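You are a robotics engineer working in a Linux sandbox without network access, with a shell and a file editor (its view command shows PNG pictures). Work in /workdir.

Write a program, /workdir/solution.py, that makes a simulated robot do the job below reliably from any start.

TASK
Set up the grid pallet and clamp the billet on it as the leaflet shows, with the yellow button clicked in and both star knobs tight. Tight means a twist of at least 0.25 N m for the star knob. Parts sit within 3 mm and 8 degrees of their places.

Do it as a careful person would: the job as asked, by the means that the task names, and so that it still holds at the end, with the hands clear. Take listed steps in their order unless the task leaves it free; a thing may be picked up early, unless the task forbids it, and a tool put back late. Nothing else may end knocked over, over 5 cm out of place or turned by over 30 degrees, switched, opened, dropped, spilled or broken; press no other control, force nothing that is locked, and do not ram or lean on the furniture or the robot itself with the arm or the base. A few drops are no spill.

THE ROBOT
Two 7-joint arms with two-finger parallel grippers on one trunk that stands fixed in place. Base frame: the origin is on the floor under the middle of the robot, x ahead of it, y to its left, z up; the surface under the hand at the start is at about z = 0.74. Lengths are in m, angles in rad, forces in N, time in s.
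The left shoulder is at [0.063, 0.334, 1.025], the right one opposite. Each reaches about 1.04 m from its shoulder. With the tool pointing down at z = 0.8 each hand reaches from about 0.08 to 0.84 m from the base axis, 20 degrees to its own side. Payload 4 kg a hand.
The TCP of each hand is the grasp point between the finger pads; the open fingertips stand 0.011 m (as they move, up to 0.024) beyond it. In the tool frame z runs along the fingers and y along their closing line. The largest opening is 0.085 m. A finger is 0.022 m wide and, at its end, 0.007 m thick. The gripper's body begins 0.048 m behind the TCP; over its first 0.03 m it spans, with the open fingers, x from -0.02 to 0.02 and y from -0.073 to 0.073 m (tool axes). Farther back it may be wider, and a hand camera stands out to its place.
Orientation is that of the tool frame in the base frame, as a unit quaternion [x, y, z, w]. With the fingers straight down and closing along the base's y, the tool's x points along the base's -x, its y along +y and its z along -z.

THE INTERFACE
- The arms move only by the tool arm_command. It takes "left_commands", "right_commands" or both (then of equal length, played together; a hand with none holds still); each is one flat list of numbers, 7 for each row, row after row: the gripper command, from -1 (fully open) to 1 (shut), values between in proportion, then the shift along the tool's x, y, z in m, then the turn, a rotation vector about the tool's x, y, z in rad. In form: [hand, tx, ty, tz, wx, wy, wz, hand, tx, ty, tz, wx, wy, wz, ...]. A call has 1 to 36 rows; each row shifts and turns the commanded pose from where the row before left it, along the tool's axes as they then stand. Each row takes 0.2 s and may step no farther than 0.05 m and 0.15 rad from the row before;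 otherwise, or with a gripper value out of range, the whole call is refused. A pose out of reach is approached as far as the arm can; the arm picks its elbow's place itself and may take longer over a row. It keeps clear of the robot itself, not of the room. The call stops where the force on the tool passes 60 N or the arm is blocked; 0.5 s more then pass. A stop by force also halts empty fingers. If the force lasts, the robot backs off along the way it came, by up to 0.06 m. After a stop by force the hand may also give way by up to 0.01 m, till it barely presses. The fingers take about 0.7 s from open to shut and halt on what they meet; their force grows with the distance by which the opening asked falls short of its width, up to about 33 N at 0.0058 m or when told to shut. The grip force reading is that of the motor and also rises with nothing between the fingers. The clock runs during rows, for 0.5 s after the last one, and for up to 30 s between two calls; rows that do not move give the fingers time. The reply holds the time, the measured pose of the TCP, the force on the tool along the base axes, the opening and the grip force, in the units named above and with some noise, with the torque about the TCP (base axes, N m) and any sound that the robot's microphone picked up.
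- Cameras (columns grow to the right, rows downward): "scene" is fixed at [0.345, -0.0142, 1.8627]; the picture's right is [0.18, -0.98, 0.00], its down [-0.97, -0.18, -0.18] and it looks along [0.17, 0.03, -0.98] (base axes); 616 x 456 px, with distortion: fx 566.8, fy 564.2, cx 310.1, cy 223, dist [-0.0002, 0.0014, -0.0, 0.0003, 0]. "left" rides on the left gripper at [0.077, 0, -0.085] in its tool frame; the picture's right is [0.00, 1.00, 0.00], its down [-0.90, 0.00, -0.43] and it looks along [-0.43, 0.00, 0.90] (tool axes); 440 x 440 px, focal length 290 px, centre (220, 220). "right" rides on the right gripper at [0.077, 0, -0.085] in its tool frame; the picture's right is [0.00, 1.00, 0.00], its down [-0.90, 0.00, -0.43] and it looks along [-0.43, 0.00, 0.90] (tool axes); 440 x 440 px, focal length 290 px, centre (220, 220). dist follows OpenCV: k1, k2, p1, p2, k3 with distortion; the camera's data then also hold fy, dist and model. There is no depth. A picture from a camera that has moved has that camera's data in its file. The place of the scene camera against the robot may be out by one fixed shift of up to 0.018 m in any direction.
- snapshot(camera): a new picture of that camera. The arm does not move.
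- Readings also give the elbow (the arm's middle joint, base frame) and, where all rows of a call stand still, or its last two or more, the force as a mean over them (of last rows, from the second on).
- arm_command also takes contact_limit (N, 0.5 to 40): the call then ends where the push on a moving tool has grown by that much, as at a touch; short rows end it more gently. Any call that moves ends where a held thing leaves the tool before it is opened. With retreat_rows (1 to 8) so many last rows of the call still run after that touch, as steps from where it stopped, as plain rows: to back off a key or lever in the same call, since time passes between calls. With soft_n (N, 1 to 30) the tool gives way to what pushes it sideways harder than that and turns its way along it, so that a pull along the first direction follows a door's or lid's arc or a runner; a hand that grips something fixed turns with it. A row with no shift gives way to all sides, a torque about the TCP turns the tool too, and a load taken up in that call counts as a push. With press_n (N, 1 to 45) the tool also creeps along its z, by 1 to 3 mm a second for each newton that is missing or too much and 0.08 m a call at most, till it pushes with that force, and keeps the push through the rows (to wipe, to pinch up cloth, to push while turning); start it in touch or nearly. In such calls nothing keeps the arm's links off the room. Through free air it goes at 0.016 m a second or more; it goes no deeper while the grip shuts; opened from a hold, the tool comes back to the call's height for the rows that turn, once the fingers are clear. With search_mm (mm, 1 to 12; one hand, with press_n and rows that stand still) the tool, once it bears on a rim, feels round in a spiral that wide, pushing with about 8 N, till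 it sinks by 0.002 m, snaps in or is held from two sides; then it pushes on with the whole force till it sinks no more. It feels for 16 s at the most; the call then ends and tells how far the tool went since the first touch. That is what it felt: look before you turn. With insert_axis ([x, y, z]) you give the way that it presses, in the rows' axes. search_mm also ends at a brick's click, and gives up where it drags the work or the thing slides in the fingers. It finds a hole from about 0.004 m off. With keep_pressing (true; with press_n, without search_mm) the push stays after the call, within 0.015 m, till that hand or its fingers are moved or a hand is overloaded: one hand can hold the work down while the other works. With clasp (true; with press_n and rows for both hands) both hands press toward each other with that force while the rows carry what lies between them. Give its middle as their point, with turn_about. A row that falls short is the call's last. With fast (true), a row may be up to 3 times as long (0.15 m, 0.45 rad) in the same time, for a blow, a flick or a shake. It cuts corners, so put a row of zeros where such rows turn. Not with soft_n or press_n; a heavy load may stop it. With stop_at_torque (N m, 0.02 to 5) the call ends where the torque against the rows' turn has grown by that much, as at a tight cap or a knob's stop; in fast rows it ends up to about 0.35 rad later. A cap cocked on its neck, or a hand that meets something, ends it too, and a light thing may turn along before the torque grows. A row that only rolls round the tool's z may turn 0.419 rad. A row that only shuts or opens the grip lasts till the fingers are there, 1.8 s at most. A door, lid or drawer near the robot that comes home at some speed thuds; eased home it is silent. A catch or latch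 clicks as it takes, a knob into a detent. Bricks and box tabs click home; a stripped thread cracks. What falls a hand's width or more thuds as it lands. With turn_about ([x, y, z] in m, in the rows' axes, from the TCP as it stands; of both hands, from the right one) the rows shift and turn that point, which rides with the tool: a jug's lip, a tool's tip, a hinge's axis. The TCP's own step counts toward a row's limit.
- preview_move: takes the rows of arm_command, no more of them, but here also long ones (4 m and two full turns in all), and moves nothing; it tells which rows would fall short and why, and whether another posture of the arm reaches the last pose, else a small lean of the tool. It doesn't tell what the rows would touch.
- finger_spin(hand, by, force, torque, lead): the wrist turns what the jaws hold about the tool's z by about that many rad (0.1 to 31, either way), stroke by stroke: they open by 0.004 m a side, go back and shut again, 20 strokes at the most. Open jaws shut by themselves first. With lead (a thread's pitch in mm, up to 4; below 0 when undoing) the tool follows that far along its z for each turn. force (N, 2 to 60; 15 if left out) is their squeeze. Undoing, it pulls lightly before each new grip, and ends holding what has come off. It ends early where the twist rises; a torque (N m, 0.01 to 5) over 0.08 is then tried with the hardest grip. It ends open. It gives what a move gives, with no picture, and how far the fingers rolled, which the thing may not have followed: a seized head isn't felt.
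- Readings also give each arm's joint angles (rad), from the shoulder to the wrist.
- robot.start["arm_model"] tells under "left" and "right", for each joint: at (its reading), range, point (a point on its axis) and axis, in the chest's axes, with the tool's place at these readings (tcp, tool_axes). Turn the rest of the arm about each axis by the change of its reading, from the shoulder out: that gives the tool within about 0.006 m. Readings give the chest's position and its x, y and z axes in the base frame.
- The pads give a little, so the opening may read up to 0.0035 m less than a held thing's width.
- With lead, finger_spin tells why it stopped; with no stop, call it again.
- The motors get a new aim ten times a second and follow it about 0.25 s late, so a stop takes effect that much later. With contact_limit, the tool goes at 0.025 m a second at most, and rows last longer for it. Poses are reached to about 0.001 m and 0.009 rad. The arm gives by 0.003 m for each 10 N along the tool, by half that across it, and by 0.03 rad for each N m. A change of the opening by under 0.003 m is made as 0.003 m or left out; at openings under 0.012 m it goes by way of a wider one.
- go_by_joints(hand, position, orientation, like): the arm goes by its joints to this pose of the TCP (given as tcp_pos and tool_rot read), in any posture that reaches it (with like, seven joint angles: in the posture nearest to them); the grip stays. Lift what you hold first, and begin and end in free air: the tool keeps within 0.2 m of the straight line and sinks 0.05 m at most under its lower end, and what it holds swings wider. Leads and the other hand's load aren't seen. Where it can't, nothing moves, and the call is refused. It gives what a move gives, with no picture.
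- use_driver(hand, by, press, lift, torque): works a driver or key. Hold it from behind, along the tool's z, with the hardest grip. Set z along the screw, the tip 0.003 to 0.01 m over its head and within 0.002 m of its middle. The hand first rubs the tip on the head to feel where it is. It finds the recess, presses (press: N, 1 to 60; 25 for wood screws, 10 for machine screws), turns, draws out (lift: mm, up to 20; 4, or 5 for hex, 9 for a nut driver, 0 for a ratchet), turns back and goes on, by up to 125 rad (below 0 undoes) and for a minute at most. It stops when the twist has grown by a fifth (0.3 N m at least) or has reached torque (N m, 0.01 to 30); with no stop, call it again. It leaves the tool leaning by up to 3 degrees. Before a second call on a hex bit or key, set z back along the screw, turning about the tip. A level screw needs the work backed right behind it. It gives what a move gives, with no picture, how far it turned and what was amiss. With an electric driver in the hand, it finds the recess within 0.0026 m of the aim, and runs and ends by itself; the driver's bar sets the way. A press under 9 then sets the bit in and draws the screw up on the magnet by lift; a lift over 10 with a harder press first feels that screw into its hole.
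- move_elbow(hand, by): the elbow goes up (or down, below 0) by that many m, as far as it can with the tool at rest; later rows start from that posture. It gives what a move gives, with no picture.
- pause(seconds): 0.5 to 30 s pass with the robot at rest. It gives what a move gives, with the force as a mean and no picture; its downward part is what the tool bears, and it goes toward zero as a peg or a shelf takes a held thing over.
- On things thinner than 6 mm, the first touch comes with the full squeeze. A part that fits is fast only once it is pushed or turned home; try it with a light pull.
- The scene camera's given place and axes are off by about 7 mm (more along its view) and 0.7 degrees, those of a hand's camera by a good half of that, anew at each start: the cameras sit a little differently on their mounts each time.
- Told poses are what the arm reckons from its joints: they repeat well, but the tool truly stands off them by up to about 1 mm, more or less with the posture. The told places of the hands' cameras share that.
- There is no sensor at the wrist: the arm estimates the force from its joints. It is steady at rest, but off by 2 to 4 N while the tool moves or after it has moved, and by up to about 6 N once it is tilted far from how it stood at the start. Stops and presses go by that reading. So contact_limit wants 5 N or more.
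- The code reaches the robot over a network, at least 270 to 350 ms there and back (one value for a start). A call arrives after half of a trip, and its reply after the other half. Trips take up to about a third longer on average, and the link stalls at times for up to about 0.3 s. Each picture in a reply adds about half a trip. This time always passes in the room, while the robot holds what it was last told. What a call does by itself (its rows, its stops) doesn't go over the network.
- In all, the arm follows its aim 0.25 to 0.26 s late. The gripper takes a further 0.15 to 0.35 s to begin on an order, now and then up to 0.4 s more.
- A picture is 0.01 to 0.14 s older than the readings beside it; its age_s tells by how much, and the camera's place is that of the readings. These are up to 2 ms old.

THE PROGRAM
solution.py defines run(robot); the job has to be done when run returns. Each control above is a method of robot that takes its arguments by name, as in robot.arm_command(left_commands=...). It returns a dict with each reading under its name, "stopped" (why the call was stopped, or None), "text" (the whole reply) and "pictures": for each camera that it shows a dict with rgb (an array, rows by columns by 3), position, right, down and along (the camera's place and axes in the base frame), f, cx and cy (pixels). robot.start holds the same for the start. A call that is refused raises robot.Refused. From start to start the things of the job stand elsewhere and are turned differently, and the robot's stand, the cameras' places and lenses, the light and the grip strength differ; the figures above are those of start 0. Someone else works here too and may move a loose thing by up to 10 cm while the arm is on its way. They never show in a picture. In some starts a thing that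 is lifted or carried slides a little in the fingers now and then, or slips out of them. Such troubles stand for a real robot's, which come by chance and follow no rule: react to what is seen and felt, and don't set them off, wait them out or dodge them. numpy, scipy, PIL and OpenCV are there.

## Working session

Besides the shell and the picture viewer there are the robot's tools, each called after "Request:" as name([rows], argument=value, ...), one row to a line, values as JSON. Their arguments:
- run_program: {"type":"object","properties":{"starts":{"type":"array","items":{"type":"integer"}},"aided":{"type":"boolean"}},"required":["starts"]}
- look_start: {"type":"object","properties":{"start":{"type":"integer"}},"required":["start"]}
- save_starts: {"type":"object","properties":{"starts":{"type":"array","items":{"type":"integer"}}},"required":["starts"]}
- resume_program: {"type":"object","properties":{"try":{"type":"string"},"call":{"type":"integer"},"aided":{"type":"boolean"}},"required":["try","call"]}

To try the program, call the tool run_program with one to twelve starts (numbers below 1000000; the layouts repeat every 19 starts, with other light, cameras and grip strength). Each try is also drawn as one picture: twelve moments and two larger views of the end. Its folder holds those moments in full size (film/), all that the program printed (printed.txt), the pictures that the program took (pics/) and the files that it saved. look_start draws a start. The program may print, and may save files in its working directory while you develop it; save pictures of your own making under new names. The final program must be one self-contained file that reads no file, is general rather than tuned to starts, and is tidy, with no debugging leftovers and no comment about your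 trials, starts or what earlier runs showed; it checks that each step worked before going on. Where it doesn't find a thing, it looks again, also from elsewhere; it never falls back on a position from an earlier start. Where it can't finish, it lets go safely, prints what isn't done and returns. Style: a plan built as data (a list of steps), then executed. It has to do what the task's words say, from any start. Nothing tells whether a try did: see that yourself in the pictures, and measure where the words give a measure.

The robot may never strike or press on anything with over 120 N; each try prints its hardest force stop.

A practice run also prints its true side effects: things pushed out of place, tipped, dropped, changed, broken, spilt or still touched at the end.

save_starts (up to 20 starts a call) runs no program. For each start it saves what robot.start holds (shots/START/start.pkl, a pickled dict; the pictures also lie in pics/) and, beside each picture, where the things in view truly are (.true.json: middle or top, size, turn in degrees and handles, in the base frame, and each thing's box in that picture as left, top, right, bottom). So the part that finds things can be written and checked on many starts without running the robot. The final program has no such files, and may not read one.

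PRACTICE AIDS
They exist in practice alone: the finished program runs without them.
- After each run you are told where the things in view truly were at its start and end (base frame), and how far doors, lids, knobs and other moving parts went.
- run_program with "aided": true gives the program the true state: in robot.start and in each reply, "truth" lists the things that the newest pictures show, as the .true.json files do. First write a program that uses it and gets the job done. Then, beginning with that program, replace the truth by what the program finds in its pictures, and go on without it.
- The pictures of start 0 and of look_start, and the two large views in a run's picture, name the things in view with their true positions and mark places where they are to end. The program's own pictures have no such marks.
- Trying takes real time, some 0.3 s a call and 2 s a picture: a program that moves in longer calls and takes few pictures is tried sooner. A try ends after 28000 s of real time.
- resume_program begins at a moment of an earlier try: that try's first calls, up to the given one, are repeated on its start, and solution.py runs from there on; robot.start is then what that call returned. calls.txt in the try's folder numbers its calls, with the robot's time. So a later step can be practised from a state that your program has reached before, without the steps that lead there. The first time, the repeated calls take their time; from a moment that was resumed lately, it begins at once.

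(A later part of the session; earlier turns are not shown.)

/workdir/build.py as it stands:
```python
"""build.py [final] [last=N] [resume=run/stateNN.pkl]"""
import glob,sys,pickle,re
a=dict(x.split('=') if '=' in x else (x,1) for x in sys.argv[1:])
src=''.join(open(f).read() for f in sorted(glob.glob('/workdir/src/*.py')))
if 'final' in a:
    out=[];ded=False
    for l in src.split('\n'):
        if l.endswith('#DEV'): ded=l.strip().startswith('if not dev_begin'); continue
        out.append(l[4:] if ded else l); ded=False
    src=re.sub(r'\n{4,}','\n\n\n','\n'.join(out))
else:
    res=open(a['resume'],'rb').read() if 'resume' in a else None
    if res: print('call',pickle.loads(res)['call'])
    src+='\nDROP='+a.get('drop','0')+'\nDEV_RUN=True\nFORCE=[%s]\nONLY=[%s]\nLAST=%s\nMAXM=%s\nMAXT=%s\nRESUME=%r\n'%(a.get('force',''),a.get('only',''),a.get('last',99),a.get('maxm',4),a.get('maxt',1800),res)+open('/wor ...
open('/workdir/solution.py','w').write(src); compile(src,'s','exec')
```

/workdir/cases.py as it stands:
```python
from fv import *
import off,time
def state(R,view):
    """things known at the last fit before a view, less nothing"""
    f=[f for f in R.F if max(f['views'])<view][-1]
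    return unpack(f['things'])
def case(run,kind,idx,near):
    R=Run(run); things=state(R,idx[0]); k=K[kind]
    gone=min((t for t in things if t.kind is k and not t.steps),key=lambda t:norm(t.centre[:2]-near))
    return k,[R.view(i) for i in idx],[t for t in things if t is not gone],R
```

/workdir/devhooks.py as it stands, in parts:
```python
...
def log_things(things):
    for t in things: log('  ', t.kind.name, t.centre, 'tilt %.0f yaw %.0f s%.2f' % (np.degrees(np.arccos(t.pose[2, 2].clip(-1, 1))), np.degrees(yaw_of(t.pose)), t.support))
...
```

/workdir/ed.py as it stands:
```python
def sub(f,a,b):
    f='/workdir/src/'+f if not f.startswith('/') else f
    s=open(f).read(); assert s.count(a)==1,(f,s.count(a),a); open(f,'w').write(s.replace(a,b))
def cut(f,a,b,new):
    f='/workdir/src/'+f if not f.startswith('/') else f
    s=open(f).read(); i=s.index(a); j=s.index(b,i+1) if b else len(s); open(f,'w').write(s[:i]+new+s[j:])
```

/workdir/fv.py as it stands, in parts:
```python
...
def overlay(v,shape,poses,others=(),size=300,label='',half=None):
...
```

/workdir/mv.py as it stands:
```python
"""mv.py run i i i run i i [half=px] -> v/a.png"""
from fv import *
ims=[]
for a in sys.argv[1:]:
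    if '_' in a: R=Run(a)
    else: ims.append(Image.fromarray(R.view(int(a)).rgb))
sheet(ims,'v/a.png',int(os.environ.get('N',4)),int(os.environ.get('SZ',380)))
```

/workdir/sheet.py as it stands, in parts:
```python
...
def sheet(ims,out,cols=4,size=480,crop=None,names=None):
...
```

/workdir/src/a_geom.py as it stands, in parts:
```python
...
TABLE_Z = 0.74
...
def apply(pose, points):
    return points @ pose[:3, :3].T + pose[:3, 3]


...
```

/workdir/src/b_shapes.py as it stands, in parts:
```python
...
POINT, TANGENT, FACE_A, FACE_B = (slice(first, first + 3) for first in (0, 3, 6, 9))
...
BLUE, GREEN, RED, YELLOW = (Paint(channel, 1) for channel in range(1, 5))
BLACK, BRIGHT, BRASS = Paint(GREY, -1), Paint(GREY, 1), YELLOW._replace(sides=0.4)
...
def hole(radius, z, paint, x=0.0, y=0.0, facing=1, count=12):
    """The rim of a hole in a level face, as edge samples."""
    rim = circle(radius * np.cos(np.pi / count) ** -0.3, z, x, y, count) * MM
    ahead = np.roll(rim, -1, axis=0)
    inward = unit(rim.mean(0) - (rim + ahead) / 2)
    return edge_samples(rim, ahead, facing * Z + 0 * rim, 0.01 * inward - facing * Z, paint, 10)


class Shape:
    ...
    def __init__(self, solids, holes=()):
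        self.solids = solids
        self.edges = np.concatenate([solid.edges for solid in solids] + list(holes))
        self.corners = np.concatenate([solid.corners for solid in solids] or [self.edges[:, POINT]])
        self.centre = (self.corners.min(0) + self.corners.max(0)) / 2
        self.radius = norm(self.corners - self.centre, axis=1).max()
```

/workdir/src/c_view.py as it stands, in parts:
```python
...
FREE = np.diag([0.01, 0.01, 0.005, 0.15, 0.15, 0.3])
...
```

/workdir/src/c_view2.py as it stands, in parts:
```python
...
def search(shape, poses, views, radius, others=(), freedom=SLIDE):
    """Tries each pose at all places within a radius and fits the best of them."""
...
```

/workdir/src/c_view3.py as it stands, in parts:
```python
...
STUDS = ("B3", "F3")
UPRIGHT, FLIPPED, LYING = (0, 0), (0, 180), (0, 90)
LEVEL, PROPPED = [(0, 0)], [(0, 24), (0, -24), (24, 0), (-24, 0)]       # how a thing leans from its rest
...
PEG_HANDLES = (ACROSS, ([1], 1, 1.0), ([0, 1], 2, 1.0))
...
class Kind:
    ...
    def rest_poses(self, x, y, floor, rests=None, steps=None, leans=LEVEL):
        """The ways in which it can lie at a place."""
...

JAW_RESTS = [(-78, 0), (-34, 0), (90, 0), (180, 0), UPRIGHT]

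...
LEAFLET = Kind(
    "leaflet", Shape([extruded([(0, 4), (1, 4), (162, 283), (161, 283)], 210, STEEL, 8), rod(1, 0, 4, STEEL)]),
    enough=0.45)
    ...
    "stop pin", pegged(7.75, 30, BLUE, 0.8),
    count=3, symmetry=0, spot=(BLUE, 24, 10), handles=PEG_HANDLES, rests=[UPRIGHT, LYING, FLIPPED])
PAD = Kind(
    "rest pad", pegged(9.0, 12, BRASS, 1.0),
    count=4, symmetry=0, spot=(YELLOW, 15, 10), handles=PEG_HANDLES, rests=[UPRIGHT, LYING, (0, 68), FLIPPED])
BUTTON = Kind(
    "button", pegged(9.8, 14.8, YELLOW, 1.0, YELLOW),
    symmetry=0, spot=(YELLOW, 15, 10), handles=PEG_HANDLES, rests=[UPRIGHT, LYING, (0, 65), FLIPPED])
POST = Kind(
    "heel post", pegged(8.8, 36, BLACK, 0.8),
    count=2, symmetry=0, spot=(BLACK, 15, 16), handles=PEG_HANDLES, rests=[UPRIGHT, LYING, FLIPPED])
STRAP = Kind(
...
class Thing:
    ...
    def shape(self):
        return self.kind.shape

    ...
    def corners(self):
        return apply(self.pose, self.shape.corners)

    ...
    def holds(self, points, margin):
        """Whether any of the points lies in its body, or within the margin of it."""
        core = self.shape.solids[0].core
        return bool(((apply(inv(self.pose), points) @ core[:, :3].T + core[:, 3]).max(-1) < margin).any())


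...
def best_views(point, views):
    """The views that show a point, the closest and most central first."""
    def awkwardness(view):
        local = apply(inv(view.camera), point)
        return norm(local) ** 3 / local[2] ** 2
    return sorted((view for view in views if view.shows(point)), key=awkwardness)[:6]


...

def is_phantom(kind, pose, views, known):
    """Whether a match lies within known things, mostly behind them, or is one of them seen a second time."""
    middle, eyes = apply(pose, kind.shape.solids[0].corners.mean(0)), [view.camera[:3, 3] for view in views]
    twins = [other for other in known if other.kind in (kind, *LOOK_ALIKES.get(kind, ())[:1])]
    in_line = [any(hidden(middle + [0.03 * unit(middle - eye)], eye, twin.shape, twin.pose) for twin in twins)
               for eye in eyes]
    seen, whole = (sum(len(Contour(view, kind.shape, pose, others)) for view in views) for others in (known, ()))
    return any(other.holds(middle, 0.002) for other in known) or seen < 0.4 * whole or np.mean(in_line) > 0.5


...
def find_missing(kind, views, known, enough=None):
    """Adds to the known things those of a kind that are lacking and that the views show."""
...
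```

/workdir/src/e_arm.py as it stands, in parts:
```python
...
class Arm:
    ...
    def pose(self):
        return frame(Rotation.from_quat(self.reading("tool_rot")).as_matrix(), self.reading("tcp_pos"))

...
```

```bash
cd /workdir; cp -r src src_old7; python3 build.py final; cat off.py fv.py; cat lg.sh; ls runs | tail -12; for s in 206 209 211; do echo == $s; grep -n -i -E "search|closer|drop" runs/032_start$s/printed.txt | head -12; done
```

```text
import sys,glob
for f in sorted(glob.glob(__import__('os').environ.get('SRC','/workdir/src')+'/*.py')): exec(compile(open(f).read(),f,'exec'))
DEV_RUN=False; LAST=99; ONLY=[]; FORCE=[]; RESUME=None
exec(open('/workdir/devhooks.py').read())
K={k.name:k for k in (*KINDS,LEAFLET)}
"""fv.py run fit fit ... -> v/a.png"""
from off import *
import json
from PIL import Image, ImageDraw
from sheet import sheet
class Run:
    def __init__(s,name):
        s.dir=glob.glob('/workdir/runs/*%s*'%name if '_' not in name else '/workdir/runs/'+name)[0]
        s.V,s.F=pickle.load(open(s.dir+'/fits.pkl','rb')); s.cache={}
        s.files=[f for f in sorted(glob.glob(s.dir+'/pics/*.png'),key=lambda f:int(os.path.basename(f).split('_')[0])) if not os.path.basename(f).startswith('000')][-len(s.V):]
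    def view(s,i):
        if i not in s.cache:
            f=s.files[i]; j=json.load(open(f[:-3]+'json')); m=s.V[i]
            j['rgb']=np.array(Image.open(f).convert('RGB'))
            v=View(j,m.get('lens',CAMERA[:3,3]),m['mount'],m['opening']); v.rgb=j['rgb']; v.index=i; s.cache[i]=v
        return s.cache[i]
    def views(s,f): return [s.view(i) for i in f['views']]
def overlay(v,shape,poses,others=(),size=300,label='',half=None):
    pose=poses[-1]
    c=v.pixels(apply(inv(v.camera),apply(pose,shape.centre))); half=half or int(shape.radius*1.4*v.focal/np.linalg.norm(v.camera[:3,3]-pose[:3,3]))+8
    if half>200: half=220; c=np.array([220,220])
    o=np.round(c-half).astype(int); k=size/(2*half)
    im=Image.fromarray((255*(v.rgb/255.)**0.8).astype(np.uint8)).crop((*o,*(o+2*half))).resize((size,size),Image.BICUBIC); d=ImageDraw.Draw(im)
    for pose,col in zip(poses[::-1],[(255,0,255),(0,255,255)]):
        C=Contour(v,shape,pose,others)
        for p,n in zip((C.pixels-o+.5)*k-.5,C.normals):
            t=np.array([n[1],-n[0]])*(2 if col[0] else 0.4); d.line([*(p-t),*(p+t)],fill=col)
    d.text((3,15),label,fill=(255,255,255)); return im
def recal(R):
    """finger-based mounts for an old run"""
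    st=pickle.load(open('shots/%s/start.pkl'%R.dir.split('start')[-1],'rb'))
    for h in HANDS:
        m=np.zeros(6); idx=[i for i,v in enumerate(R.V) if v['hand']==h]
        off=apply(inv(frame(Rotation.from_quat(st[h+'_tool_rot']).as_matrix(),st[h+'_tcp_pos'])),np.array(st['pictures'][h]['position']))
        for i in idx:
            R.V[i]['mount']=m; R.cache.pop(i,None)
            R.V[i]['lens']=off
        fit_mount([R.view(i) for i in idx[:6]])
if __name__=='__main__':
    ims=[]; SZ=int(os.environ.get('SZ',300))
    for a in sys.argv[1:]:
        if '_' in a: R=Run(a); continue
        f=R.F[int(a)]
        ims+=[overlay(v,K[f['kind']].shape,[f['prior'],f['pose']],size=SZ,label='#%s %s'%(a,f['label'])) for v in R.views(f)]
    sheet(ims,'v/a.png',min(len(ims),1500//SZ),SZ)
#!/bin/bash
# lg.sh run [from-step-regex]: condensed log
f=runs/$1/log.txt
sed -n "/${2:-STEP}/,\$p" $f | grep -v '^   c' | grep -v 'pallet pallet s0.[89]' | uniq | cut -c1-${W:-150}
031_start201
031_start202
031_start203
031_start204
032_start205
032_start206
032_start207
032_start208
032_start209
032_start210
032_start211
032_start212
== 206
== 209
== 211
```

```bash
cd /workdir; cat src/d_reach.py | sed -n 45,125p; sed -n 60,170p src/e_arm.py
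```

```text
            grid = np.indices(counts + 1).reshape(3, -1).T / counts
            points.append(corners[0] + grid[((grid == 0) | (grid == 1)).any(1)] @ sides)
    return np.unique(np.concatenate(points), axis=0)


def pinch_points(width):
    """The points of the hand while it closes on a thing of that width."""
    return hand_points(round(width / MM), round(opening_for(width) / MM))


class Relief:
    """The height of all that stands on the table in cells of 1 mm, each thing widened by each of the margins."""
    CORNER, CELLS = np.array([0.1, -0.8]), np.array([1000, 1500])
    MARGINS = (2, 4, 7, 14)

    def __init__(self, things, floor=TABLE_Z):
        self.things, self.floor = things, floor
        self.leaflet = next((thing for thing in things if thing.kind is LEAFLET), None)
        height = np.full(self.CELLS, floor, np.float32)
        for thing in things:
            for solid in thing.shape.solids:
                corners = apply(thing.pose, solid.corners)
                outline = cv2.convexHull(self.cells(corners)[:, ::-1].astype(np.int32))
                mask = cv2.fillConvexPoly(np.zeros(self.CELLS, np.uint8), outline, 1)
                if thing.kind is LEAFLET:
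                    cv2.polylines(mask, [outline], True, 1, 8)
                    corners = corners + 0.03 * Z
                cells = np.nonzero(mask)
                roofs = np.array([plane for plane in hull_planes(corners) if plane[2] > 0.2])
                places = self.CORNER + np.transpose(cells) * MM
                top = (-(places @ roofs[:, :2].T + roofs[:, 3]) / roofs[:, 2]).min(1)
                height[cells] = np.maximum(height[cells], top.clip(None, corners[:, 2].max()))
        self.heights = np.stack([cv2.dilate(height, cv2.getStructuringElement(cv2.MORPH_ELLIPSE, (2 * margin + 1,) * 2))
                                 for margin in self.MARGINS])

    def cells(self, points):
        return ((points[..., :2] - self.CORNER) / MM + 0.5).astype(int).clip(0, self.CELLS - 1)

    def gaps(self, poses, points):
        """For each pose and margin, the least height of the points over the relief."""
        gaps, heights = np.zeros((len(poses), len(self.MARGINS))), self.heights.reshape(len(self.MARGINS), -1)
        poses, points = np.float32(poses), np.float32(np.r_[points.T, np.ones((1, len(points)))])
        batch = 1 + 30000 // points.shape[1]
        for first in range(0, len(poses), batch):
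            x, y, z = np.moveaxis(poses[first:first + batch, :3] @ points, 1, 0)
            row, column = (((along - np.float32(corner)) / MM + 0.5).clip(0, count - 1).astype(int)
                           for along, corner, count in zip((x, y), self.CORNER, self.CELLS))
            gaps[first:first + batch] = (z - heights.take(row * self.CELLS[1] + column, axis=1)).min(-1).T
        return gaps

    def overhangs(self, points, margin):
        """Whether the leaflet hangs over any of the points."""
        return bool(self.leaflet) and Thing(NOOK, self.leaflet.pose).holds(points, margin)

    def crowding(self, tools, width):
        """What it costs to have the hand there, round a thing of that width; infinite where there is no room."""
        if self.overhangs(tools[:, :3, 3], 0.02):
            return self.crowding_under_leaflet(tools, width)
        gaps = self.gaps(tools, pinch_points(width)[::13])
        hopeful = gaps[:, 0] >= 1.5 * MM
        gaps[hopeful] = self.gaps(tools[hopeful], pinch_points(width))
        tight = ((3 * MM - gaps[:, :3]) / (1.5 * MM)).clip(0, 1)
        blind = self.gaps(tools, np.linspace(0.25, 0.9, 16)[:, None] * CAMERA[:3, 3])[:, 1] < 0
        return np.where(gaps[:, 0] < 1.5 * MM, np.inf, tight @ [0.3, 0.8, 0.3] + 0.6 * blind)

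    def crowding_under_leaflet(self, tools, width):
        """The same for a hand that has to come in along its fingers, under the leaflet's edge."""
        foot = Thing(FOOT, at_height(self.leaflet.pose, self.floor))
        beneath = Relief([foot if thing is self.leaflet else thing for thing in self.things], self.floor)
        costs = beneath.crowding(tools, width)
        way_in = np.concatenate([pinch_points(width) - Z * back for back in np.arange(0, 0.12, 0.02)])
        sides = [Thing(side, self.leaflet.pose) for side in (SLOPE, NOOK)]
        for index in np.flatnonzero(np.isfinite(costs)):
            points = apply(tools[index], way_in)
            costs[index] += next((cost for margin, cost in ((2, np.inf), (6, 4), (12, 1))
                                  if all(side.holds(points, margin * MM) for side in sides)), 0)
        return costs
        return frame(Rotation.from_quat(self.reading("tool_rot")).as_matrix(), self.reading("tcp_pos"))

    @property
    def width(self):
        return float(self.reading("width"))

    @property
    def joints(self):
        return self.reading("joint angles") * JOINT_SIGNS[self.hand]

    @property
    def points(self):
        """Points all over the hand and its load, in the tool frame."""
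        points = hand_points(round(self.width / MM), round((self.width if self.load else self.opening) / MM))[::3]
        return np.r_[points, apply(self.held, self.load.shape.edges[:, POINT])] if self.load else points

    def check_load(self):
        if self.load:
            self.load.pose = self.pose @ self.held
            if self.width < 4 * MM or "left the tool" in (self.reply["stopped"] or ""):
                raise Mishap(f"the {self.load.kind.name} slipped out of the fingers")

    def call(self, control, **arguments):
        try:
            self.reply = getattr(self.robot, control)(**arguments)
        except self.robot.Refused as refusal:
            raise Mishap(f"{control} was refused: {refusal}") from refusal
        self.snapped |= "heard: snap" in self.reply["text"]

    def send(self, track, **options):
        """Plays the rows that lead through a track of poses; tells why the call was stopped, if it was."""
        track = [self.aim, *track]
        moves = [inv(a) @ b for a, b in zip(track, track[1:])]
        rows = [[1 - 2 * self.opening / FULL_OPENING, *move[:3, 3], *rotvec(move[:3, :3])] for move in moves]
        self.call("arm_command", **{f"{self.hand}_commands": np.round(rows, 7).ravel().tolist()}, **options)
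        log_move(self, track[-1], len(rows), options)  #DEV
        pose, stopped = self.pose, self.reply["stopped"]
        if "on the row's line" in self.reply["text"]:
            self.aim = min((between(a, b, share) for a, b in zip(track, track[1:]) for share in np.linspace(0, 1, 21)),
                           key=lambda aim: norm((aim - pose)[:3, 3]))
        elif stopped or "press_n" in options or not is_near(pose, track[-1], 0.004, 0.04):
            self.aim = pose
        else:
            self.aim = shifted(track[-1], 0.6 * (track[-1] is not track[0]) * (pose - track[-1])[:3, 3])
        self.check_load()
        return stopped

    def follow(self, poses, step=0.049, **options):
        """Moves through the poses in straight lines; tells why it stopped short, if it did."""
        track = []
        for a, b in zip([self.aim, *poses], poses):
            move = inv(a) @ b
            count = int(max(norm(move[:3, 3]) / step, norm(rotvec(move[:3, :3])) / 0.145)) + 1
            track += [between(a, b, (row + 1) / count) for row in range(count)]
        while track:
            gap = inv(self.aim) @ track[0]
            if not is_near(gap, np.eye(4), 0.0499, 0.149):
                track.insert(0, between(self.aim, track[0], 0.5))
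                continue
            rows, track = track[:MAX_ROWS], track[MAX_ROWS:]
            if stopped := self.send(rows, **options):
                return stopped
        return None

    def feel(self, poses, step=0.005, force=7):
        """Moves gently; tells whether it touched something on the way."""
        return bool(self.follow(poses, step, contact_limit=force))

    def feel_to(self, height, step=0.005, force=7):
        """Moves gently up or down to a height; tells whether it touched something on the way."""
        return self.feel([at_height(self.aim, height)], step, force)

    def home_in(self, goal, tolerance=0.5 * MM):
        """Takes up what friction leaves between the tool and a goal that it has gone to."""
        for _ in range(5):
            if norm((self.pose - goal)[:2, 3]) > tolerance:
                self.follow([goal])

    def feel_round(self):
        """Pushes straight down and feels for a hole nearby."""
        self.send([self.aim] * 3, press_n=8, search_mm=3, insert_axis=(-self.aim[2, :3]).tolist())

    def spin(self, torque):
        """Screws down what is between the fingers; gives how far they rolled, and the twist that held them."""
        self.call("finger_spin", hand=self.hand, by=31, force=20, torque=torque, lead=THREAD_PITCH)
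        self.aim, self.opening = self.pose, self.width
        log_move(self, self.aim, 0, {"spin": self.reply["fingers rolled"]})  #DEV
        rolled, stopped = float(self.reply["fingers rolled"]), self.reply["stopped"]
        if not stopped:
            return rolled, 0.0
        if "torque asked for" in stopped:
            return rolled, torque
        if reached := re.search(r"([\d.]+) N m", stopped):
            return rolled, float(reached[1])
        raise Mishap(f"the turning stopped: {stopped}")

    def set_opening(self, opening):
        self.opening = opening
        self.send([self.aim])

    def look(self):
        view = View(self.robot.snapshot(camera=self.hand)["pictures"][self.hand], self.lens, self.mount, self.width)
        log_view(self, view)  #DEV
        return view

    def straighten(self):
        """Brings the elbow back on top, from where it drifts as the arm moves."""
        if abs(self.joints[2]) > 0.45:
            self.call("move_elbow", hand=self.hand, by=0.3)
            log("elbow", self.joints)  #DEV
```

```bash
cd /workdir; sed -n 170,240p src/e_arm.py; for s in 206 209 211; do echo == $s; grep -n -i -E "search|closer|drop" runs/032_start$s/log.txt | head -9 | cut -c1-170; done
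```

```text
    @property
    def is_twisted(self):
        """Whether the shoulder has swung over backward, from where straightening doesn't bring it back."""
        return self.joints[1] < -0.6 or abs(self.joints[2]) > 1.9

    def untwist(self, goal):
        """Goes by the joints to a pose in free air, and into the usual posture."""
        self.call("go_by_joints", hand=self.hand, position=goal[:3, 3].tolist(),
                  orientation=Rotation.from_matrix(goal[:3, :3]).as_quat().tolist(),
                  like=(posture(self.hand, goal) * JOINT_SIGNS[self.hand]).tolist())
        self.aim = self.pose
        log("untwisted", self.joints)  #DEV

    def backed_out(self, pose, relief):
        """The pose itself or, if the leaflet hangs over it, one so far back along the fingers that it doesn't."""
        points = self.points
        for margin in (3 * MM, *[25 * MM] * 20):
            if not relief.overhangs(apply(pose, points), margin):
                break
            pose = pose @ flat(0, 0, -0.01)
        return pose

    def clear_above(self, pose, relief):
        """The lowest pose over this one in which hand and load are clear of everything."""
        pose = self.backed_out(pose, relief)
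        return raised(pose, max(0, CLEARANCE - relief.gaps(pose[None], self.points)[0, -1]))

    def way_down(self, pose, relief):
        """The poses that lead down to one that the hand is clear above."""
        entry = self.backed_out(pose, relief)
        return [at_height(entry, self.aim[2, 3]), entry] + [pose] * (entry is not pose)

    def way_up(self, relief):
        """The poses that lead up till the hand is clear."""
        outside = self.backed_out(self.aim, relief)
        return [outside] * (outside is not self.aim) + [self.clear_above(outside, relief)]

    def rise(self, relief, force=12):
        """Goes up gently till it is clear; tells whether something held it back."""
        way = self.way_up(relief)
        return self.feel(way, force=force) and self.pose[2, 3] < way[-1][2, 3] - 3 * MM

    def travel(self, goal, relief):
        """Goes to a clear pose, as low as the relief allows and within the arm's reach."""
        self.straighten()
        best, least, points = None, np.inf, self.points
        for path in paths_between(self.aim, goal, SHOULDER[self.hand]):
            if len(path) / 20 >= least:
                continue
            needed = path[:, 2, 3] + CLEARANCE - relief.gaps(path, points)[:, -1]
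            apart = abs(np.subtract.outer(*[np.arange(len(path))] * 2))
            lifts = ((needed - 0.008 * (apart - 1).clip(0)).max(1) - path[:, 2, 3]).clip(0)
            path[:, 2, 3] += lifts
            angles = np.unwrap(posture(self.hand, path), axis=0)
            angles[:, 6] += 2 * np.pi * np.round((self.joints[6] - angles[0, 6]) / (2 * np.pi))
            strains = np.minimum(strain(angles), 20)
            cost = len(path) / 20 + 4 * lifts.mean() + strains.mean() + strains[len(path) // 4:].max() / 2
            if cost < least:
                best, least = (path, lifts), cost
        path, lifts = best
        log("travel", len(path), least, lifts.max())  #DEV
        poses = [path[0]] * 2 * int(lifts[0] > 0.003) + list(path[2::2]) + [path[-1]] * int(lifts[-1] > MM) + [goal] * 2
        stopped = self.follow(poses)
        if not stopped and is_near(self.aim, goal, 0.04, 0.2) and not is_near(self.aim, goal, 0.004, 0.04):
            self.straighten()
            stopped = self.follow([goal], 0.01)
        if stopped or not is_near(self.pose, goal, 0.004, 0.04):
            raise Mishap(f"the {self.hand} hand didn't get there: {stopped or 'it fell short'}", goal)
== 206
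154:   c95 t222 l n3 {'press_n': 8, 'search_mm': 3} err [-0.4  0.4 -9.8] [-3  0 -2] F [1. 1. 2.] w17.7 q [ 0.7  1.  -0.1  1.1  0.1  1.1 -0.9] the left tool went since the
176:DROP rest pad [ 0.51  -0.062  0.802] 104 mm from the seat
189:search rest pad [ 0.51  -0.062  0.802] lacking 0 [32, 33, 34]
241:   c154 t342 r n3 {'press_n': 8, 'search_mm': 3} err [ -1.   -2.8 -11.1] [ 5 -7  1] F [ 1. -1.  4.] w15.5 q [ 0.4  0.8  0.2  1.6 -0.2  0.8  1. ] the right tool went s
269:   c172 t377 r n3 {'press_n': 8, 'search_mm': 3} err [ -0.8  -2.5 -11.2] [ 5 -8  0] F [2. 0. 1.] w16.1 q [ 0.3  0.9  0.2  1.4 -0.2  0.9  0.9] the right tool went sinc
354:   c227 t482 r n3 {'press_n': 8, 'search_mm': 3} err [ -0.8  -1.2 -10.1] [ 0 -1  1] F [-1. -1.  2.] w18.0 q [ 0.8  0.9 -1.   1.7  0.9  1.   1.1] the right tool went s
444:DROP billet [ 0.394 -0.042  0.81 ] 169 mm from the seat
459:search billet [ 0.395 -0.043  0.811] lacking 0 [77, 78, 79]
537:DROP side jaw [ 0.554 -0.07   0.861] 90 mm from the seat
== 209
83:DROP rest pad [0.517 0.091 0.832] 81 mm from the seat
98:search rest pad [0.517 0.091 0.831] lacking 0 [17, 18, 19]
124:search rest pad [0.564 0.051 0.851] lacking 0 [22, 23, 24]
354:DROP heel post [0.578 0.132 0.809] 39 mm from the seat
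367:search heel post [0.578 0.132 0.809] lacking 0 [62, 63, 64]
559:DROP billet [ 0.432 -0.033  0.81 ] 136 mm from the seat
575:search billet [ 0.432 -0.033  0.81 ] lacking 0 [95, 96, 97]
677:DROP strap clamp [0.579 0.202 0.835] 133 mm from the seat
690:search strap clamp [0.579 0.203 0.835] lacking 0 [113, 114, 115]
== 211
150:DROP rest pad [ 0.468 -0.012  0.797] 78 mm from the seat
174:closer rest pad [ 0.472 -0.034  0.755] lacking 0 [30, 31, 32]
175:search rest pad [ 0.468 -0.012  0.797] lacking 0 [27, 28, 29]
246:search rest pad [0.404 0.112 0.749] lacking 0 [43, 44, 45]
449:   c301 t685 r n3 {'press_n': 8, 'search_mm': 3} err [ -0.7  -1.1 -11. ] [ 4 -8  0] F [2. 2. 1.] w17.7 q [ 0.5  0.8 -0.3  1.5  0.2  0.8  1.8] the right tool went sinc
470:DROP button [ 0.63  -0.21   0.801] 42 mm from the seat
483:search button [ 0.629 -0.21   0.8  ] lacking 0 [83, 84, 85]
603:DROP billet [ 0.49  -0.088  0.835] 71 mm from the seat
618:search billet [ 0.489 -0.088  0.835] lacking 0 [103, 104, 105]
```

```bash
cd /workdir; for s in 205 206 209 211 212; do echo == $s; grep -n -E "^(search|closer|DROP)" runs/032_start$s/log.txt | tail -n +8 | head -14 | cut -c1-170; done
```

```text
== 205
558:closer billet [ 0.496 -0.104  0.764] lacking 1 [103, 104, 105]
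567:closer billet [ 0.362 -0.72   0.764] lacking 1 [106, 107, 108]
576:closer billet [ 0.48  -0.63   0.764] lacking 1 [109, 110, 111]
577:search billet [ 0.519 -0.106  0.817] lacking 1 [91, 92, 93, 94, 95, 96, 97, 98, 99, 100, 101, 102]
629:closer billet [ 0.496 -0.106  0.764] lacking 1 [130, 131, 132]
630:search billet [ 0.519 -0.106  0.817] lacking 1 [112, 113, 114, 115, 116, 117, 118, 119, 120, 121, 122, 123, 124, 125, 126, 127, 128, 129]
672:closer billet [ 0.496 -0.104  0.764] lacking 1 [145, 146, 147]
681:closer billet [ 0.368 -0.72   0.764] lacking 1 [148, 149, 150]
690:closer billet [ 0.476 -0.636  0.764] lacking 1 [151, 152, 153]
691:search billet None lacking 1 [133, 134, 135, 136, 137, 138, 139, 140, 141, 142, 143, 144]
742:closer billet [ 0.496 -0.106  0.764] lacking 0 [172, 173, 174]
743:search billet None lacking 0 [154, 155, 156, 157, 158, 159, 160, 161, 162, 163, 164, 165, 166, 167, 168, 169, 170, 171]
769:closer billet [ 0.498 -0.104  0.764] lacking 1 [180, 181, 182]
770:search billet [ 0.502 -0.106  0.752] lacking 1 [177, 178, 179]
== 206
674:DROP strap clamp [ 0.502 -0.038  0.847] 59 mm from the seat
688:search strap clamp [ 0.502 -0.038  0.847] lacking 0 [112, 113, 114]
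739:search strap clamp [0.259 0.012 0.747] lacking 0 [122, 123, 124]
772:DROP strap clamp [ 0.565 -0.144  0.851] 58 mm from the seat
789:search strap clamp [ 0.565 -0.144  0.85 ] lacking 0 [130, 131, 132]
856:DROP washer [ 0.494 -0.001  0.833] 90 mm from the seat
869:search washer [ 0.494 -0.002  0.833] lacking 0 [143, 144, 145]
917:DROP washer [ 0.537 -0.171  0.855] 25 mm from the seat
938:closer washer [ 0.358 -0.238  0.749] lacking 1 [156, 157, 158]
946:closer washer [ 0.726 -0.262  0.749] lacking 1 [159, 160, 161]
956:closer washer [ 0.532 -0.324  0.749] lacking 1 [162, 163, 164]
957:search washer [ 0.537 -0.171  0.854] lacking 1 [153, 154, 155]
994:closer washer [ 0.634 -0.12   0.749] lacking 1 [177, 178, 179]
1003:closer washer [ 0.272 -0.008  0.749] lacking 1 [180, 181, 182]
== 209
677:DROP strap clamp [0.579 0.202 0.835] 133 mm from the seat
690:search strap clamp [0.579 0.203 0.835] lacking 0 [113, 114, 115]
818:DROP washer [0.523 0.029 0.833] 85 mm from the seat
844:closer washer [ 0.32  -0.052  0.749] lacking 1 [139, 140, 141]
855:closer washer [0.322 0.002 0.749] lacking 1 [142, 143, 144]
865:closer washer [0.65  0.166 0.749] lacking 1 [145, 146, 147]
866:search washer [0.523 0.029 0.833] lacking 1 [136, 137, 138]
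904:closer washer [0.382 0.582 0.749] lacking 1 [160, 161, 162]
913:closer washer [0.45  0.582 0.749] lacking 1 [163, 164, 165]
922:closer washer [0.32  0.07  0.749] lacking 1 [166, 167, 168]
923:search washer [0.523 0.029 0.833] lacking 1 [148, 149, 150, 151, 152, 153, 154, 155, 156, 157, 158, 159]
977:closer washer [ 0.304 -0.268  0.749] lacking 1 [187, 188, 189]
987:closer washer [0.5   0.582 0.749] lacking 1 [190, 191, 192]
998:closer washer [ 0.346 -0.352  0.749] lacking 1 [193, 194, 195]
== 211
618:search billet [ 0.489 -0.088  0.835] lacking 0 [103, 104, 105]
755:DROP strap clamp [0.544 0.053 0.853] 68 mm from the seat
768:search strap clamp [0.544 0.053 0.853] lacking 0 [126, 127, 128]
920:DROP washer [ 0.613 -0.046  0.839] 98 mm from the seat
943:closer washer [ 0.652 -0.168  0.749] lacking 1 [155, 156, 157]
952:closer washer [ 0.656 -0.072  0.749] lacking 1 [158, 159, 160]
961:closer washer [ 0.588 -0.272  0.749] lacking 1 [161, 162, 163]
962:search washer [ 0.612 -0.045  0.838] lacking 1 [152, 153, 154]
998:closer washer [0.32  0.068 0.749] lacking 1 [176, 177, 178]
1007:closer washer [0.316 0.166 0.749] lacking 1 [179, 180, 181]
1017:closer washer [ 0.656 -0.134  0.749] lacking 1 [182, 183, 184]
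1018:search washer [ 0.612 -0.045  0.838] lacking 1 [164, 165, 166, 167, 168, 169, 170, 171, 172, 173, 174, 175]
1070:closer washer [ 0.422 -0.434  0.749] lacking 1 [203, 204, 205]
1079:closer washer [ 0.59  -0.424  0.749] lacking 1 [206, 207, 208]
== 212
641:closer billet [0.292 0.034 0.764] lacking 1 [117, 118, 119]
653:closer billet [ 0.27  -0.382  0.764] lacking 1 [120, 121, 122]
654:search billet [ 0.472 -0.053  0.864] lacking 1 [102, 103, 104, 105, 106, 107, 108, 109, 110, 111, 112, 113]
703:closer billet [0.288 0.04  0.764] lacking 1 [141, 142, 143]
714:closer billet [ 0.272 -0.408  0.764] lacking 1 [144, 145, 146]
722:closer billet [ 0.528 -0.514  0.764] lacking 1 [147, 148, 149]
723:search billet [ 0.472 -0.053  0.864] lacking 1 [123, 124, 125, 126, 127, 128, 129, 130, 131, 132, 133, 134, 135, 136, 137, 138, 139, 140]
760:closer billet [ 0.212 -0.57   0.764] lacking 1 [162, 163, 164]
771:closer billet [0.292 0.026 0.764] lacking 1 [165, 166, 167]
782:closer billet [ 0.27  -0.39   0.764] lacking 1 [168, 169, 170]
783:search billet None lacking 1 [150, 151, 152, 153, 154, 155, 156, 157, 158, 159, 160, 161]
831:closer billet [0.288 0.044 0.764] lacking 1 [189, 190, 191]
842:closer billet [ 0.528 -0.518  0.764] lacking 1 [192, 193, 194]
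851:closer billet [ 0.64  -0.398  0.764] lacking 0 [195, 196, 197]
```

```bash
cd /workdir; export OMP_NUM_THREADS=1 OPENBLAS_NUM_THREADS=1; cat > /tmp/p1.py <<'E'
from ed import *
sub('b_shapes.py','''        self.solids = solids
''','''        self.solids, self.holes = solids, [rim[:, POINT].mean(0) for rim in holes]
''')
sub('c_view3.py','''    count=4, symmetry=0, spot=(YELLOW, 15, 10), handles=PEG_HANDLES, rests=[UPRIGHT, LYING, (0, 68), FLIPPED])''',
'''    count=4, symmetry=0, spot=(YELLOW, 15, 10), handles=PEG_HANDLES, rests=[*PEG_RESTS, (0, 68), ON_CHAMFER])''')
sub('c_view3.py','''    symmetry=0, spot=(YELLOW, 15, 10), handles=PEG_HANDLES, rests=[UPRIGHT, LYING, (0, 65), FLIPPED])''',
'''    symmetry=0, spot=(YELLOW, 15, 10), handles=PEG_HANDLES, rests=[*PEG_RESTS, (0, 65), ON_CHAMFER])''')
sub('c_view3.py','''spot=(BLUE, 24, 10), handles=PEG_HANDLES, rests=[UPRIGHT, LYING, FLIPPED])''','''spot=(BLUE, 24, 10), handles=PEG_HANDLES, rests=PEG_RESTS)''')
sub('c_view3.py','''spot=(BLACK, 15, 16), handles=PEG_HANDLES, rests=[UPRIGHT, LYING, FLIPPED])''','''spot=(BLACK, 15, 16), handles=PEG_HANDLES, rests=PEG_RESTS)''')
sub('c_view3.py','''UPRIGHT, FLIPPED, LYING = (0, 0), (0, 180), (0, 90)''','''UPRIGHT, FLIPPED, LYING, ON_CHAMFER = (0, 0), (0, 180), (0, 90), (0, 135)''')
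sub('c_view3.py','''JAW_RESTS = [''','''PEG_RESTS = [UPRIGHT, LYING, FLIPPED]
JAW_RESTS = [''')
sub('c_view3.py','''def is_phantom(kind''','''def is_sunk(kind, pose, known):
    """Whether a thing in this pose would have its body in another one, or a peg where there is no hole."""
    body, *pegs = (apply(pose, solid.corners.mean(0)) for solid in kind.shape.solids)
    return any(other.holds(body, 0.002) for other in known) or any(
        other.holds(peg, -0.002) and all(norm(apply(other.pose, mouth) - peg) > 0.009 for mouth in other.shape.holes)
        for other, peg in product(known, pegs))


def is_phantom(kind''')
sub('c_view3.py','''    return any(other.holds(middle, 0.002) for other in known) or seen''','''    return is_sunk(kind, pose, known) or seen''')
E
python3 /tmp/p1.py; cat > t5.py <<'E'
from cases import *
off.DEBUG=1
for run,kind,idx,near in [('032_start208','rest pad',[20,21,22],(.403,.109)),('032_start207','button',[87,88,89],(.5,-.1))]:
    k,V,T,R=case(run,kind,idx,near); m=len(T); t=time.time(); find_missing(k,V,T); log_things(T[m:]); print(time.time()-t)
E
python3 t5.py | tail -40
```

```text
rest pad [0.426 0.192 0.755] 0.74 3 [0.424 0.186 0.754] -0.71 0.55 18
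rest pad [0.484 0.298 0.755] 0.74 2 [0.487 0.29  0.751] 1.0 0.59 14
   rest pad [0.424 0.186 0.754] tilt 135 yaw -102 s0.55
0.43735456466674805
button [ 0.506 -0.13   0.755] 0.74 3 [ 0.502 -0.124  0.755] -0.71 0.29 -6
button [ 0.506 -0.13   0.755] 0.751 3 [ 0.508 -0.126  0.764] 1.0 0.75 40
button [ 0.506 -0.13   0.755] 0.762 3 [ 0.508 -0.126  0.775] -1.0 0.62 34
  lean 0.74 [ 0.508 -0.131  0.76 ] [-0.03 -0.34  0.94] 0.55 9
  lean 0.751 [ 0.507 -0.126  0.765] [-0.18 -0.04  0.98] 0.7 30
button [ 0.49  -0.09   0.755] 0.74 3 [ 0.491 -0.095  0.75 ] -0.0 0.19 -3
button [ 0.49  -0.09   0.755] 0.751 3 [ 0.496 -0.092  0.761] 0.42 0.29 -18
button [ 0.49  -0.09   0.755] 0.762 3 [ 0.5   -0.09   0.771] 0.42 0.15 -51
button [ 0.46  -0.17   0.755] 0.74 3 [ 0.465 -0.167  0.75 ] 0.0 0.52 2
button [ 0.46  -0.17   0.755] 0.751 3 [ 0.469 -0.17   0.761] 0.42 0.31 -13
button [ 0.46  -0.17   0.755] 0.762 3 [ 0.467 -0.166  0.772] 0.42 0.14 -49
button [ 0.512 -0.142  0.755] 0.74 3 [ 0.508 -0.126  0.753] 1.0 0.46 0
button [ 0.512 -0.142  0.755] 0.751 3 [ 0.508 -0.126  0.764] 1.0 0.75 40
button [ 0.512 -0.142  0.755] 0.762 3 [ 0.508 -0.126  0.775] -1.0 0.62 34
   button [ 0.508 -0.126  0.775] tilt 180 yaw -176 s0.62
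3.837897539138794
```

```bash
cd /workdir; export OMP_NUM_THREADS=1 OPENBLAS_NUM_THREADS=1; cat > t6.py <<'E'
from cases import *
ASKEW=list(product((0,24,-24,48,-48),repeat=2))
def comb(kind,views,known,leans):
    pallet=known[0]
    spacing=max(0.03,kind.shape.radius)
    out=[]
    nx,ny=(int(np.ceil(h/spacing)) for h in (0.11,0.08))
    for i,j in product(range(-nx,nx+1),range(-ny,ny+1)):
        point=apply(pallet.pose,np.array([i*spacing,j*spacing,0.015]))
        tops={round(t.top,3) for t in known if t.kind is not LEAFLET and t.holds(np.r_[point[:2],t.top-0.002],0.6*spacing)}
        near=best_views(point,views)
        if len(near)<2: continue
        for floor in {TABLE_Z}|tops:
            m=search(kind.shape,kind.rest_poses(*point[:2],floor,leans=leans),near,0.72*spacing,known,FREE)
            if not is_phantom(kind,m.pose,near,known): out.append((m,floor))
    out.sort(key=lambda e:-e[0].evidence)
    print(len(out))
    for m,f in out[:6]: print('  ',f,apply(m.pose,kind.shape.centre),m.pose[2,:3].round(2),round(m.support,2),round(m.evidence))
if __name__=='__main__':
  for run,kind,idx,near in [('032_start206','washer',[153,154,155],(.537,-.171)),('032_start209','washer',[136,137,138],(.523,.029)),('032_start211','washer',[152,153,154],(.612,-.045))]:
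    k,V,T,R=case(run,kind,idx,near); t=time.time(); comb(k,V,T,LEVEL); print(run,time.time()-t)
E
python3 t6.py
```

```text
55
   0.8 [ 0.537 -0.144  0.804] [ 0.   -0.02  1.  ] 0.63 34
   0.8 [ 0.532 -0.075  0.809] [-1.   -0.    0.05] 0.39 -5
   0.765 [ 0.608 -0.032  0.771] [-1.   -0.   -0.06] 0.37 -5
   0.765 [ 0.621 -0.075  0.771] [-1.   -0.    0.04] 0.37 -5
   0.765 [ 0.621 -0.075  0.771] [-1.    0.    0.04] 0.36 -5
   0.765 [ 0.47  -0.139  0.778] [-1.   -0.   -0.05] 0.34 -6
032_start206 20.74434494972229
56
   0.792 [0.523 0.03  0.796] [0.01 0.   1.  ] 0.89 82
   0.792 [0.523 0.03  0.796] [0.01 0.   1.  ] 0.89 81
   0.792 [0.524 0.03  0.797] [ 0.04 -0.    1.  ] 0.76 57
   0.8 [0.524 0.03  0.798] [ 0.07 -0.02  1.  ] 0.65 37
   0.795 [ 0.576 -0.039  0.803] [-1.    0.01  0.07] 0.41 -2
   0.765 [0.498 0.03  0.777] [-1.    0.    0.05] 0.41 -3
032_start209 18.611263513565063
57
   0.765 [ 0.627 -0.051  0.771] [0.03 0.02 1.  ] 0.69 42
   0.765 [ 0.493 -0.075  0.776] [-1.   -0.   -0.01] 0.29 -6
   0.765 [ 0.493 -0.08   0.775] [-1.   -0.   -0.01] 0.28 -7
   0.779 [ 0.631 -0.157  0.788] [-1.   -0.    0.04] 0.37 -7
   0.765 [ 0.63  -0.177  0.773] [-1.   -0.    0.01] 0.28 -7
   0.765 [0.548 0.034 0.772] [-1.   -0.    0.03] 0.34 -7
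032_start211 18.692495107650757
```

```bash
cd /workdir; export OMP_NUM_THREADS=1 OPENBLAS_NUM_THREADS=1; python3 mv.py 032_start205 88 89 90 ; cp v/a.png v/b.png; python3 mv.py 032_start212 96 97 98 99 100 101; grep -n -E "^(search|closer|DROP)" runs/032_start212/log.txt | head -9 | cut -c1-170
```

```text
142:search rest pad [0.336 0.372 0.751] lacking 0 [27, 28, 29]
353:DROP stop pin [ 0.415 -0.176  0.807] 103 mm from the seat
367:search stop pin [ 0.415 -0.176  0.807] lacking 0 [63, 64, 65]
560:DROP billet [ 0.47  -0.051  0.861] 33 mm from the seat
586:closer billet [0.268 0.008 0.764] lacking 1 [99, 100, 101]
587:search billet [ 0.472 -0.053  0.864] lacking 1 [96, 97, 98]
630:closer billet [ 0.212 -0.566  0.764] lacking 1 [114, 115, 116]
641:closer billet [0.292 0.034 0.764] lacking 1 [117, 118, 119]
653:closer billet [ 0.27  -0.382  0.764] lacking 1 [120, 121, 122]
```

View /workdir/v/a.png

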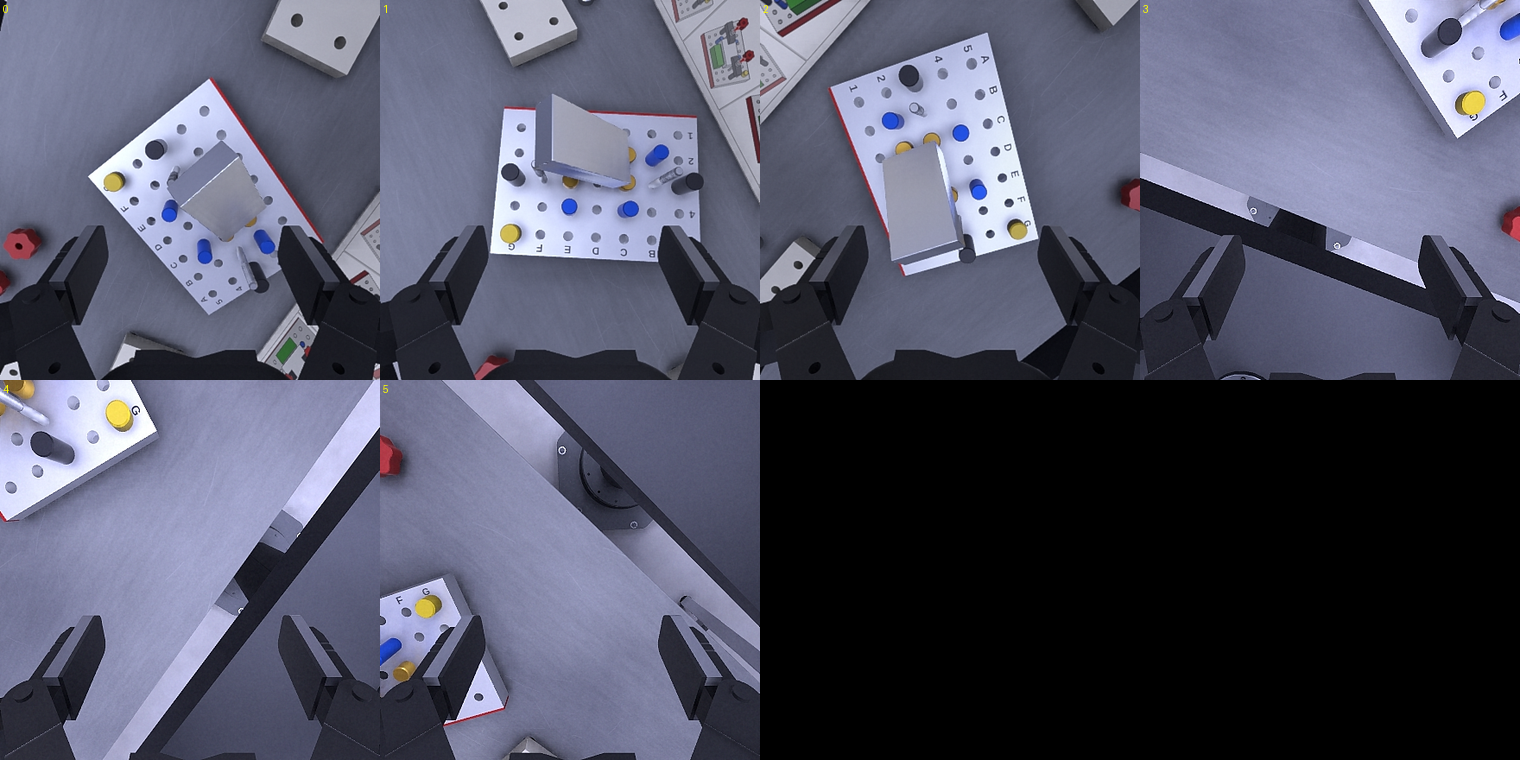

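View /workdir/v/b.png

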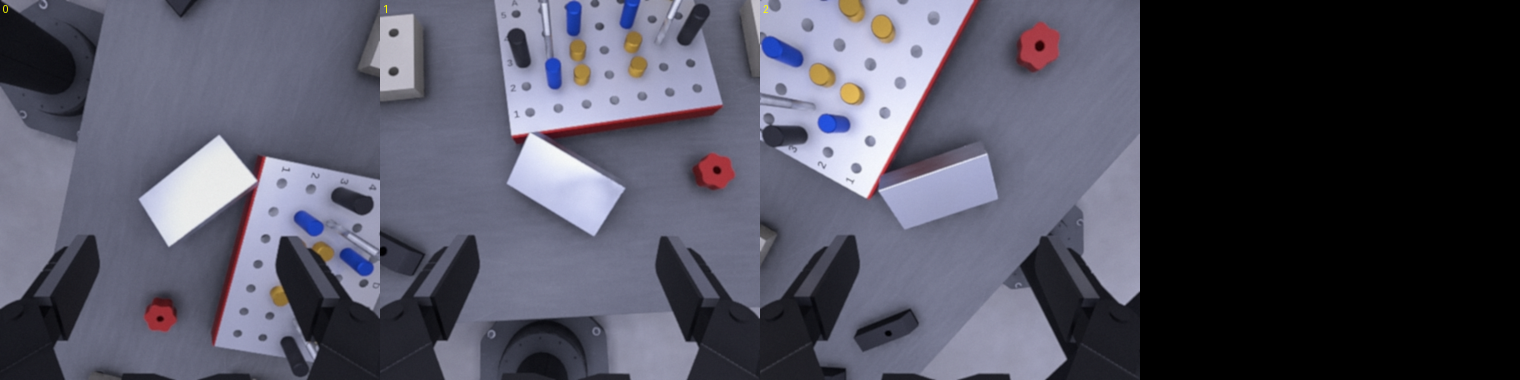

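```bash
cd /workdir; export OMP_NUM_THREADS=1 OPENBLAS_NUM_THREADS=1; cat > t7.py <<'E'
from cases import *
ASKEW=list(product((0,24,-24,48,-48),repeat=2))
run,kind,idx,near=[('032_start205','billet',[88,89,90],(.519,-.106)),('032_start212','billet',[96,97,98],(.472,-.053))][int(sys.argv[1])]
k,V,T,R=case(run,kind,idx,near)
point=np.array([*near,0.77])
ims=[]
for floor in (0.74,0.752,0.765,0.777):
    t=time.time()
    m=search(k.shape,k.rest_poses(*near,floor,leans=ASKEW),V,0.045,T,FREE)
    print('  ',floor,apply(m.pose,k.shape.centre),m.pose[2,:3].round(2),round(m.support,2),round(m.evidence),is_phantom(k,m.pose,V,T),time.time()-t)
    ims+=[overlay(v,k.shape,[m.pose],T,250) for v in V]
sheet(ims,'v/c%s.png'%sys.argv[1],6,250)
E
python3 t7.py 0 > /tmp/o0 & python3 t7.py 1 > /tmp/o1; wait; cat /tmp/o0 /tmp/o1
```

```text
   0.74 [ 0.503 -0.107  0.763] [-0.   -0.46  0.89] 0.85 235 False 16.378002643585205
   0.752 [ 0.503 -0.107  0.764] [-0.   -0.46  0.89] 0.82 220 False 16.891549348831177
   0.765 [ 0.495 -0.1    0.786] [-0.06  0.36  0.93] 0.37 -51 False 17.162113189697266
   0.777 [ 0.493 -0.101  0.79 ] [0.11 0.38 0.92] 0.36 -60 False 17.482491493225098
   0.74 [ 0.449 -0.069  0.791] [0.43 0.82 0.39] 0.27 -70 False 18.833739519119263
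   0.752 [ 0.452 -0.037  0.803] [-0.41  0.79  0.45] 0.17 -25 False 19.652209997177124
   0.765 [ 0.497 -0.037  0.81 ] [0.68 0.08 0.73] 0.61 14 False 20.56497073173523
   0.777 [ 0.438 -0.032  0.808] [ 0.01  0.92 -0.4 ] 0.32 -69 False 19.749125480651855
```

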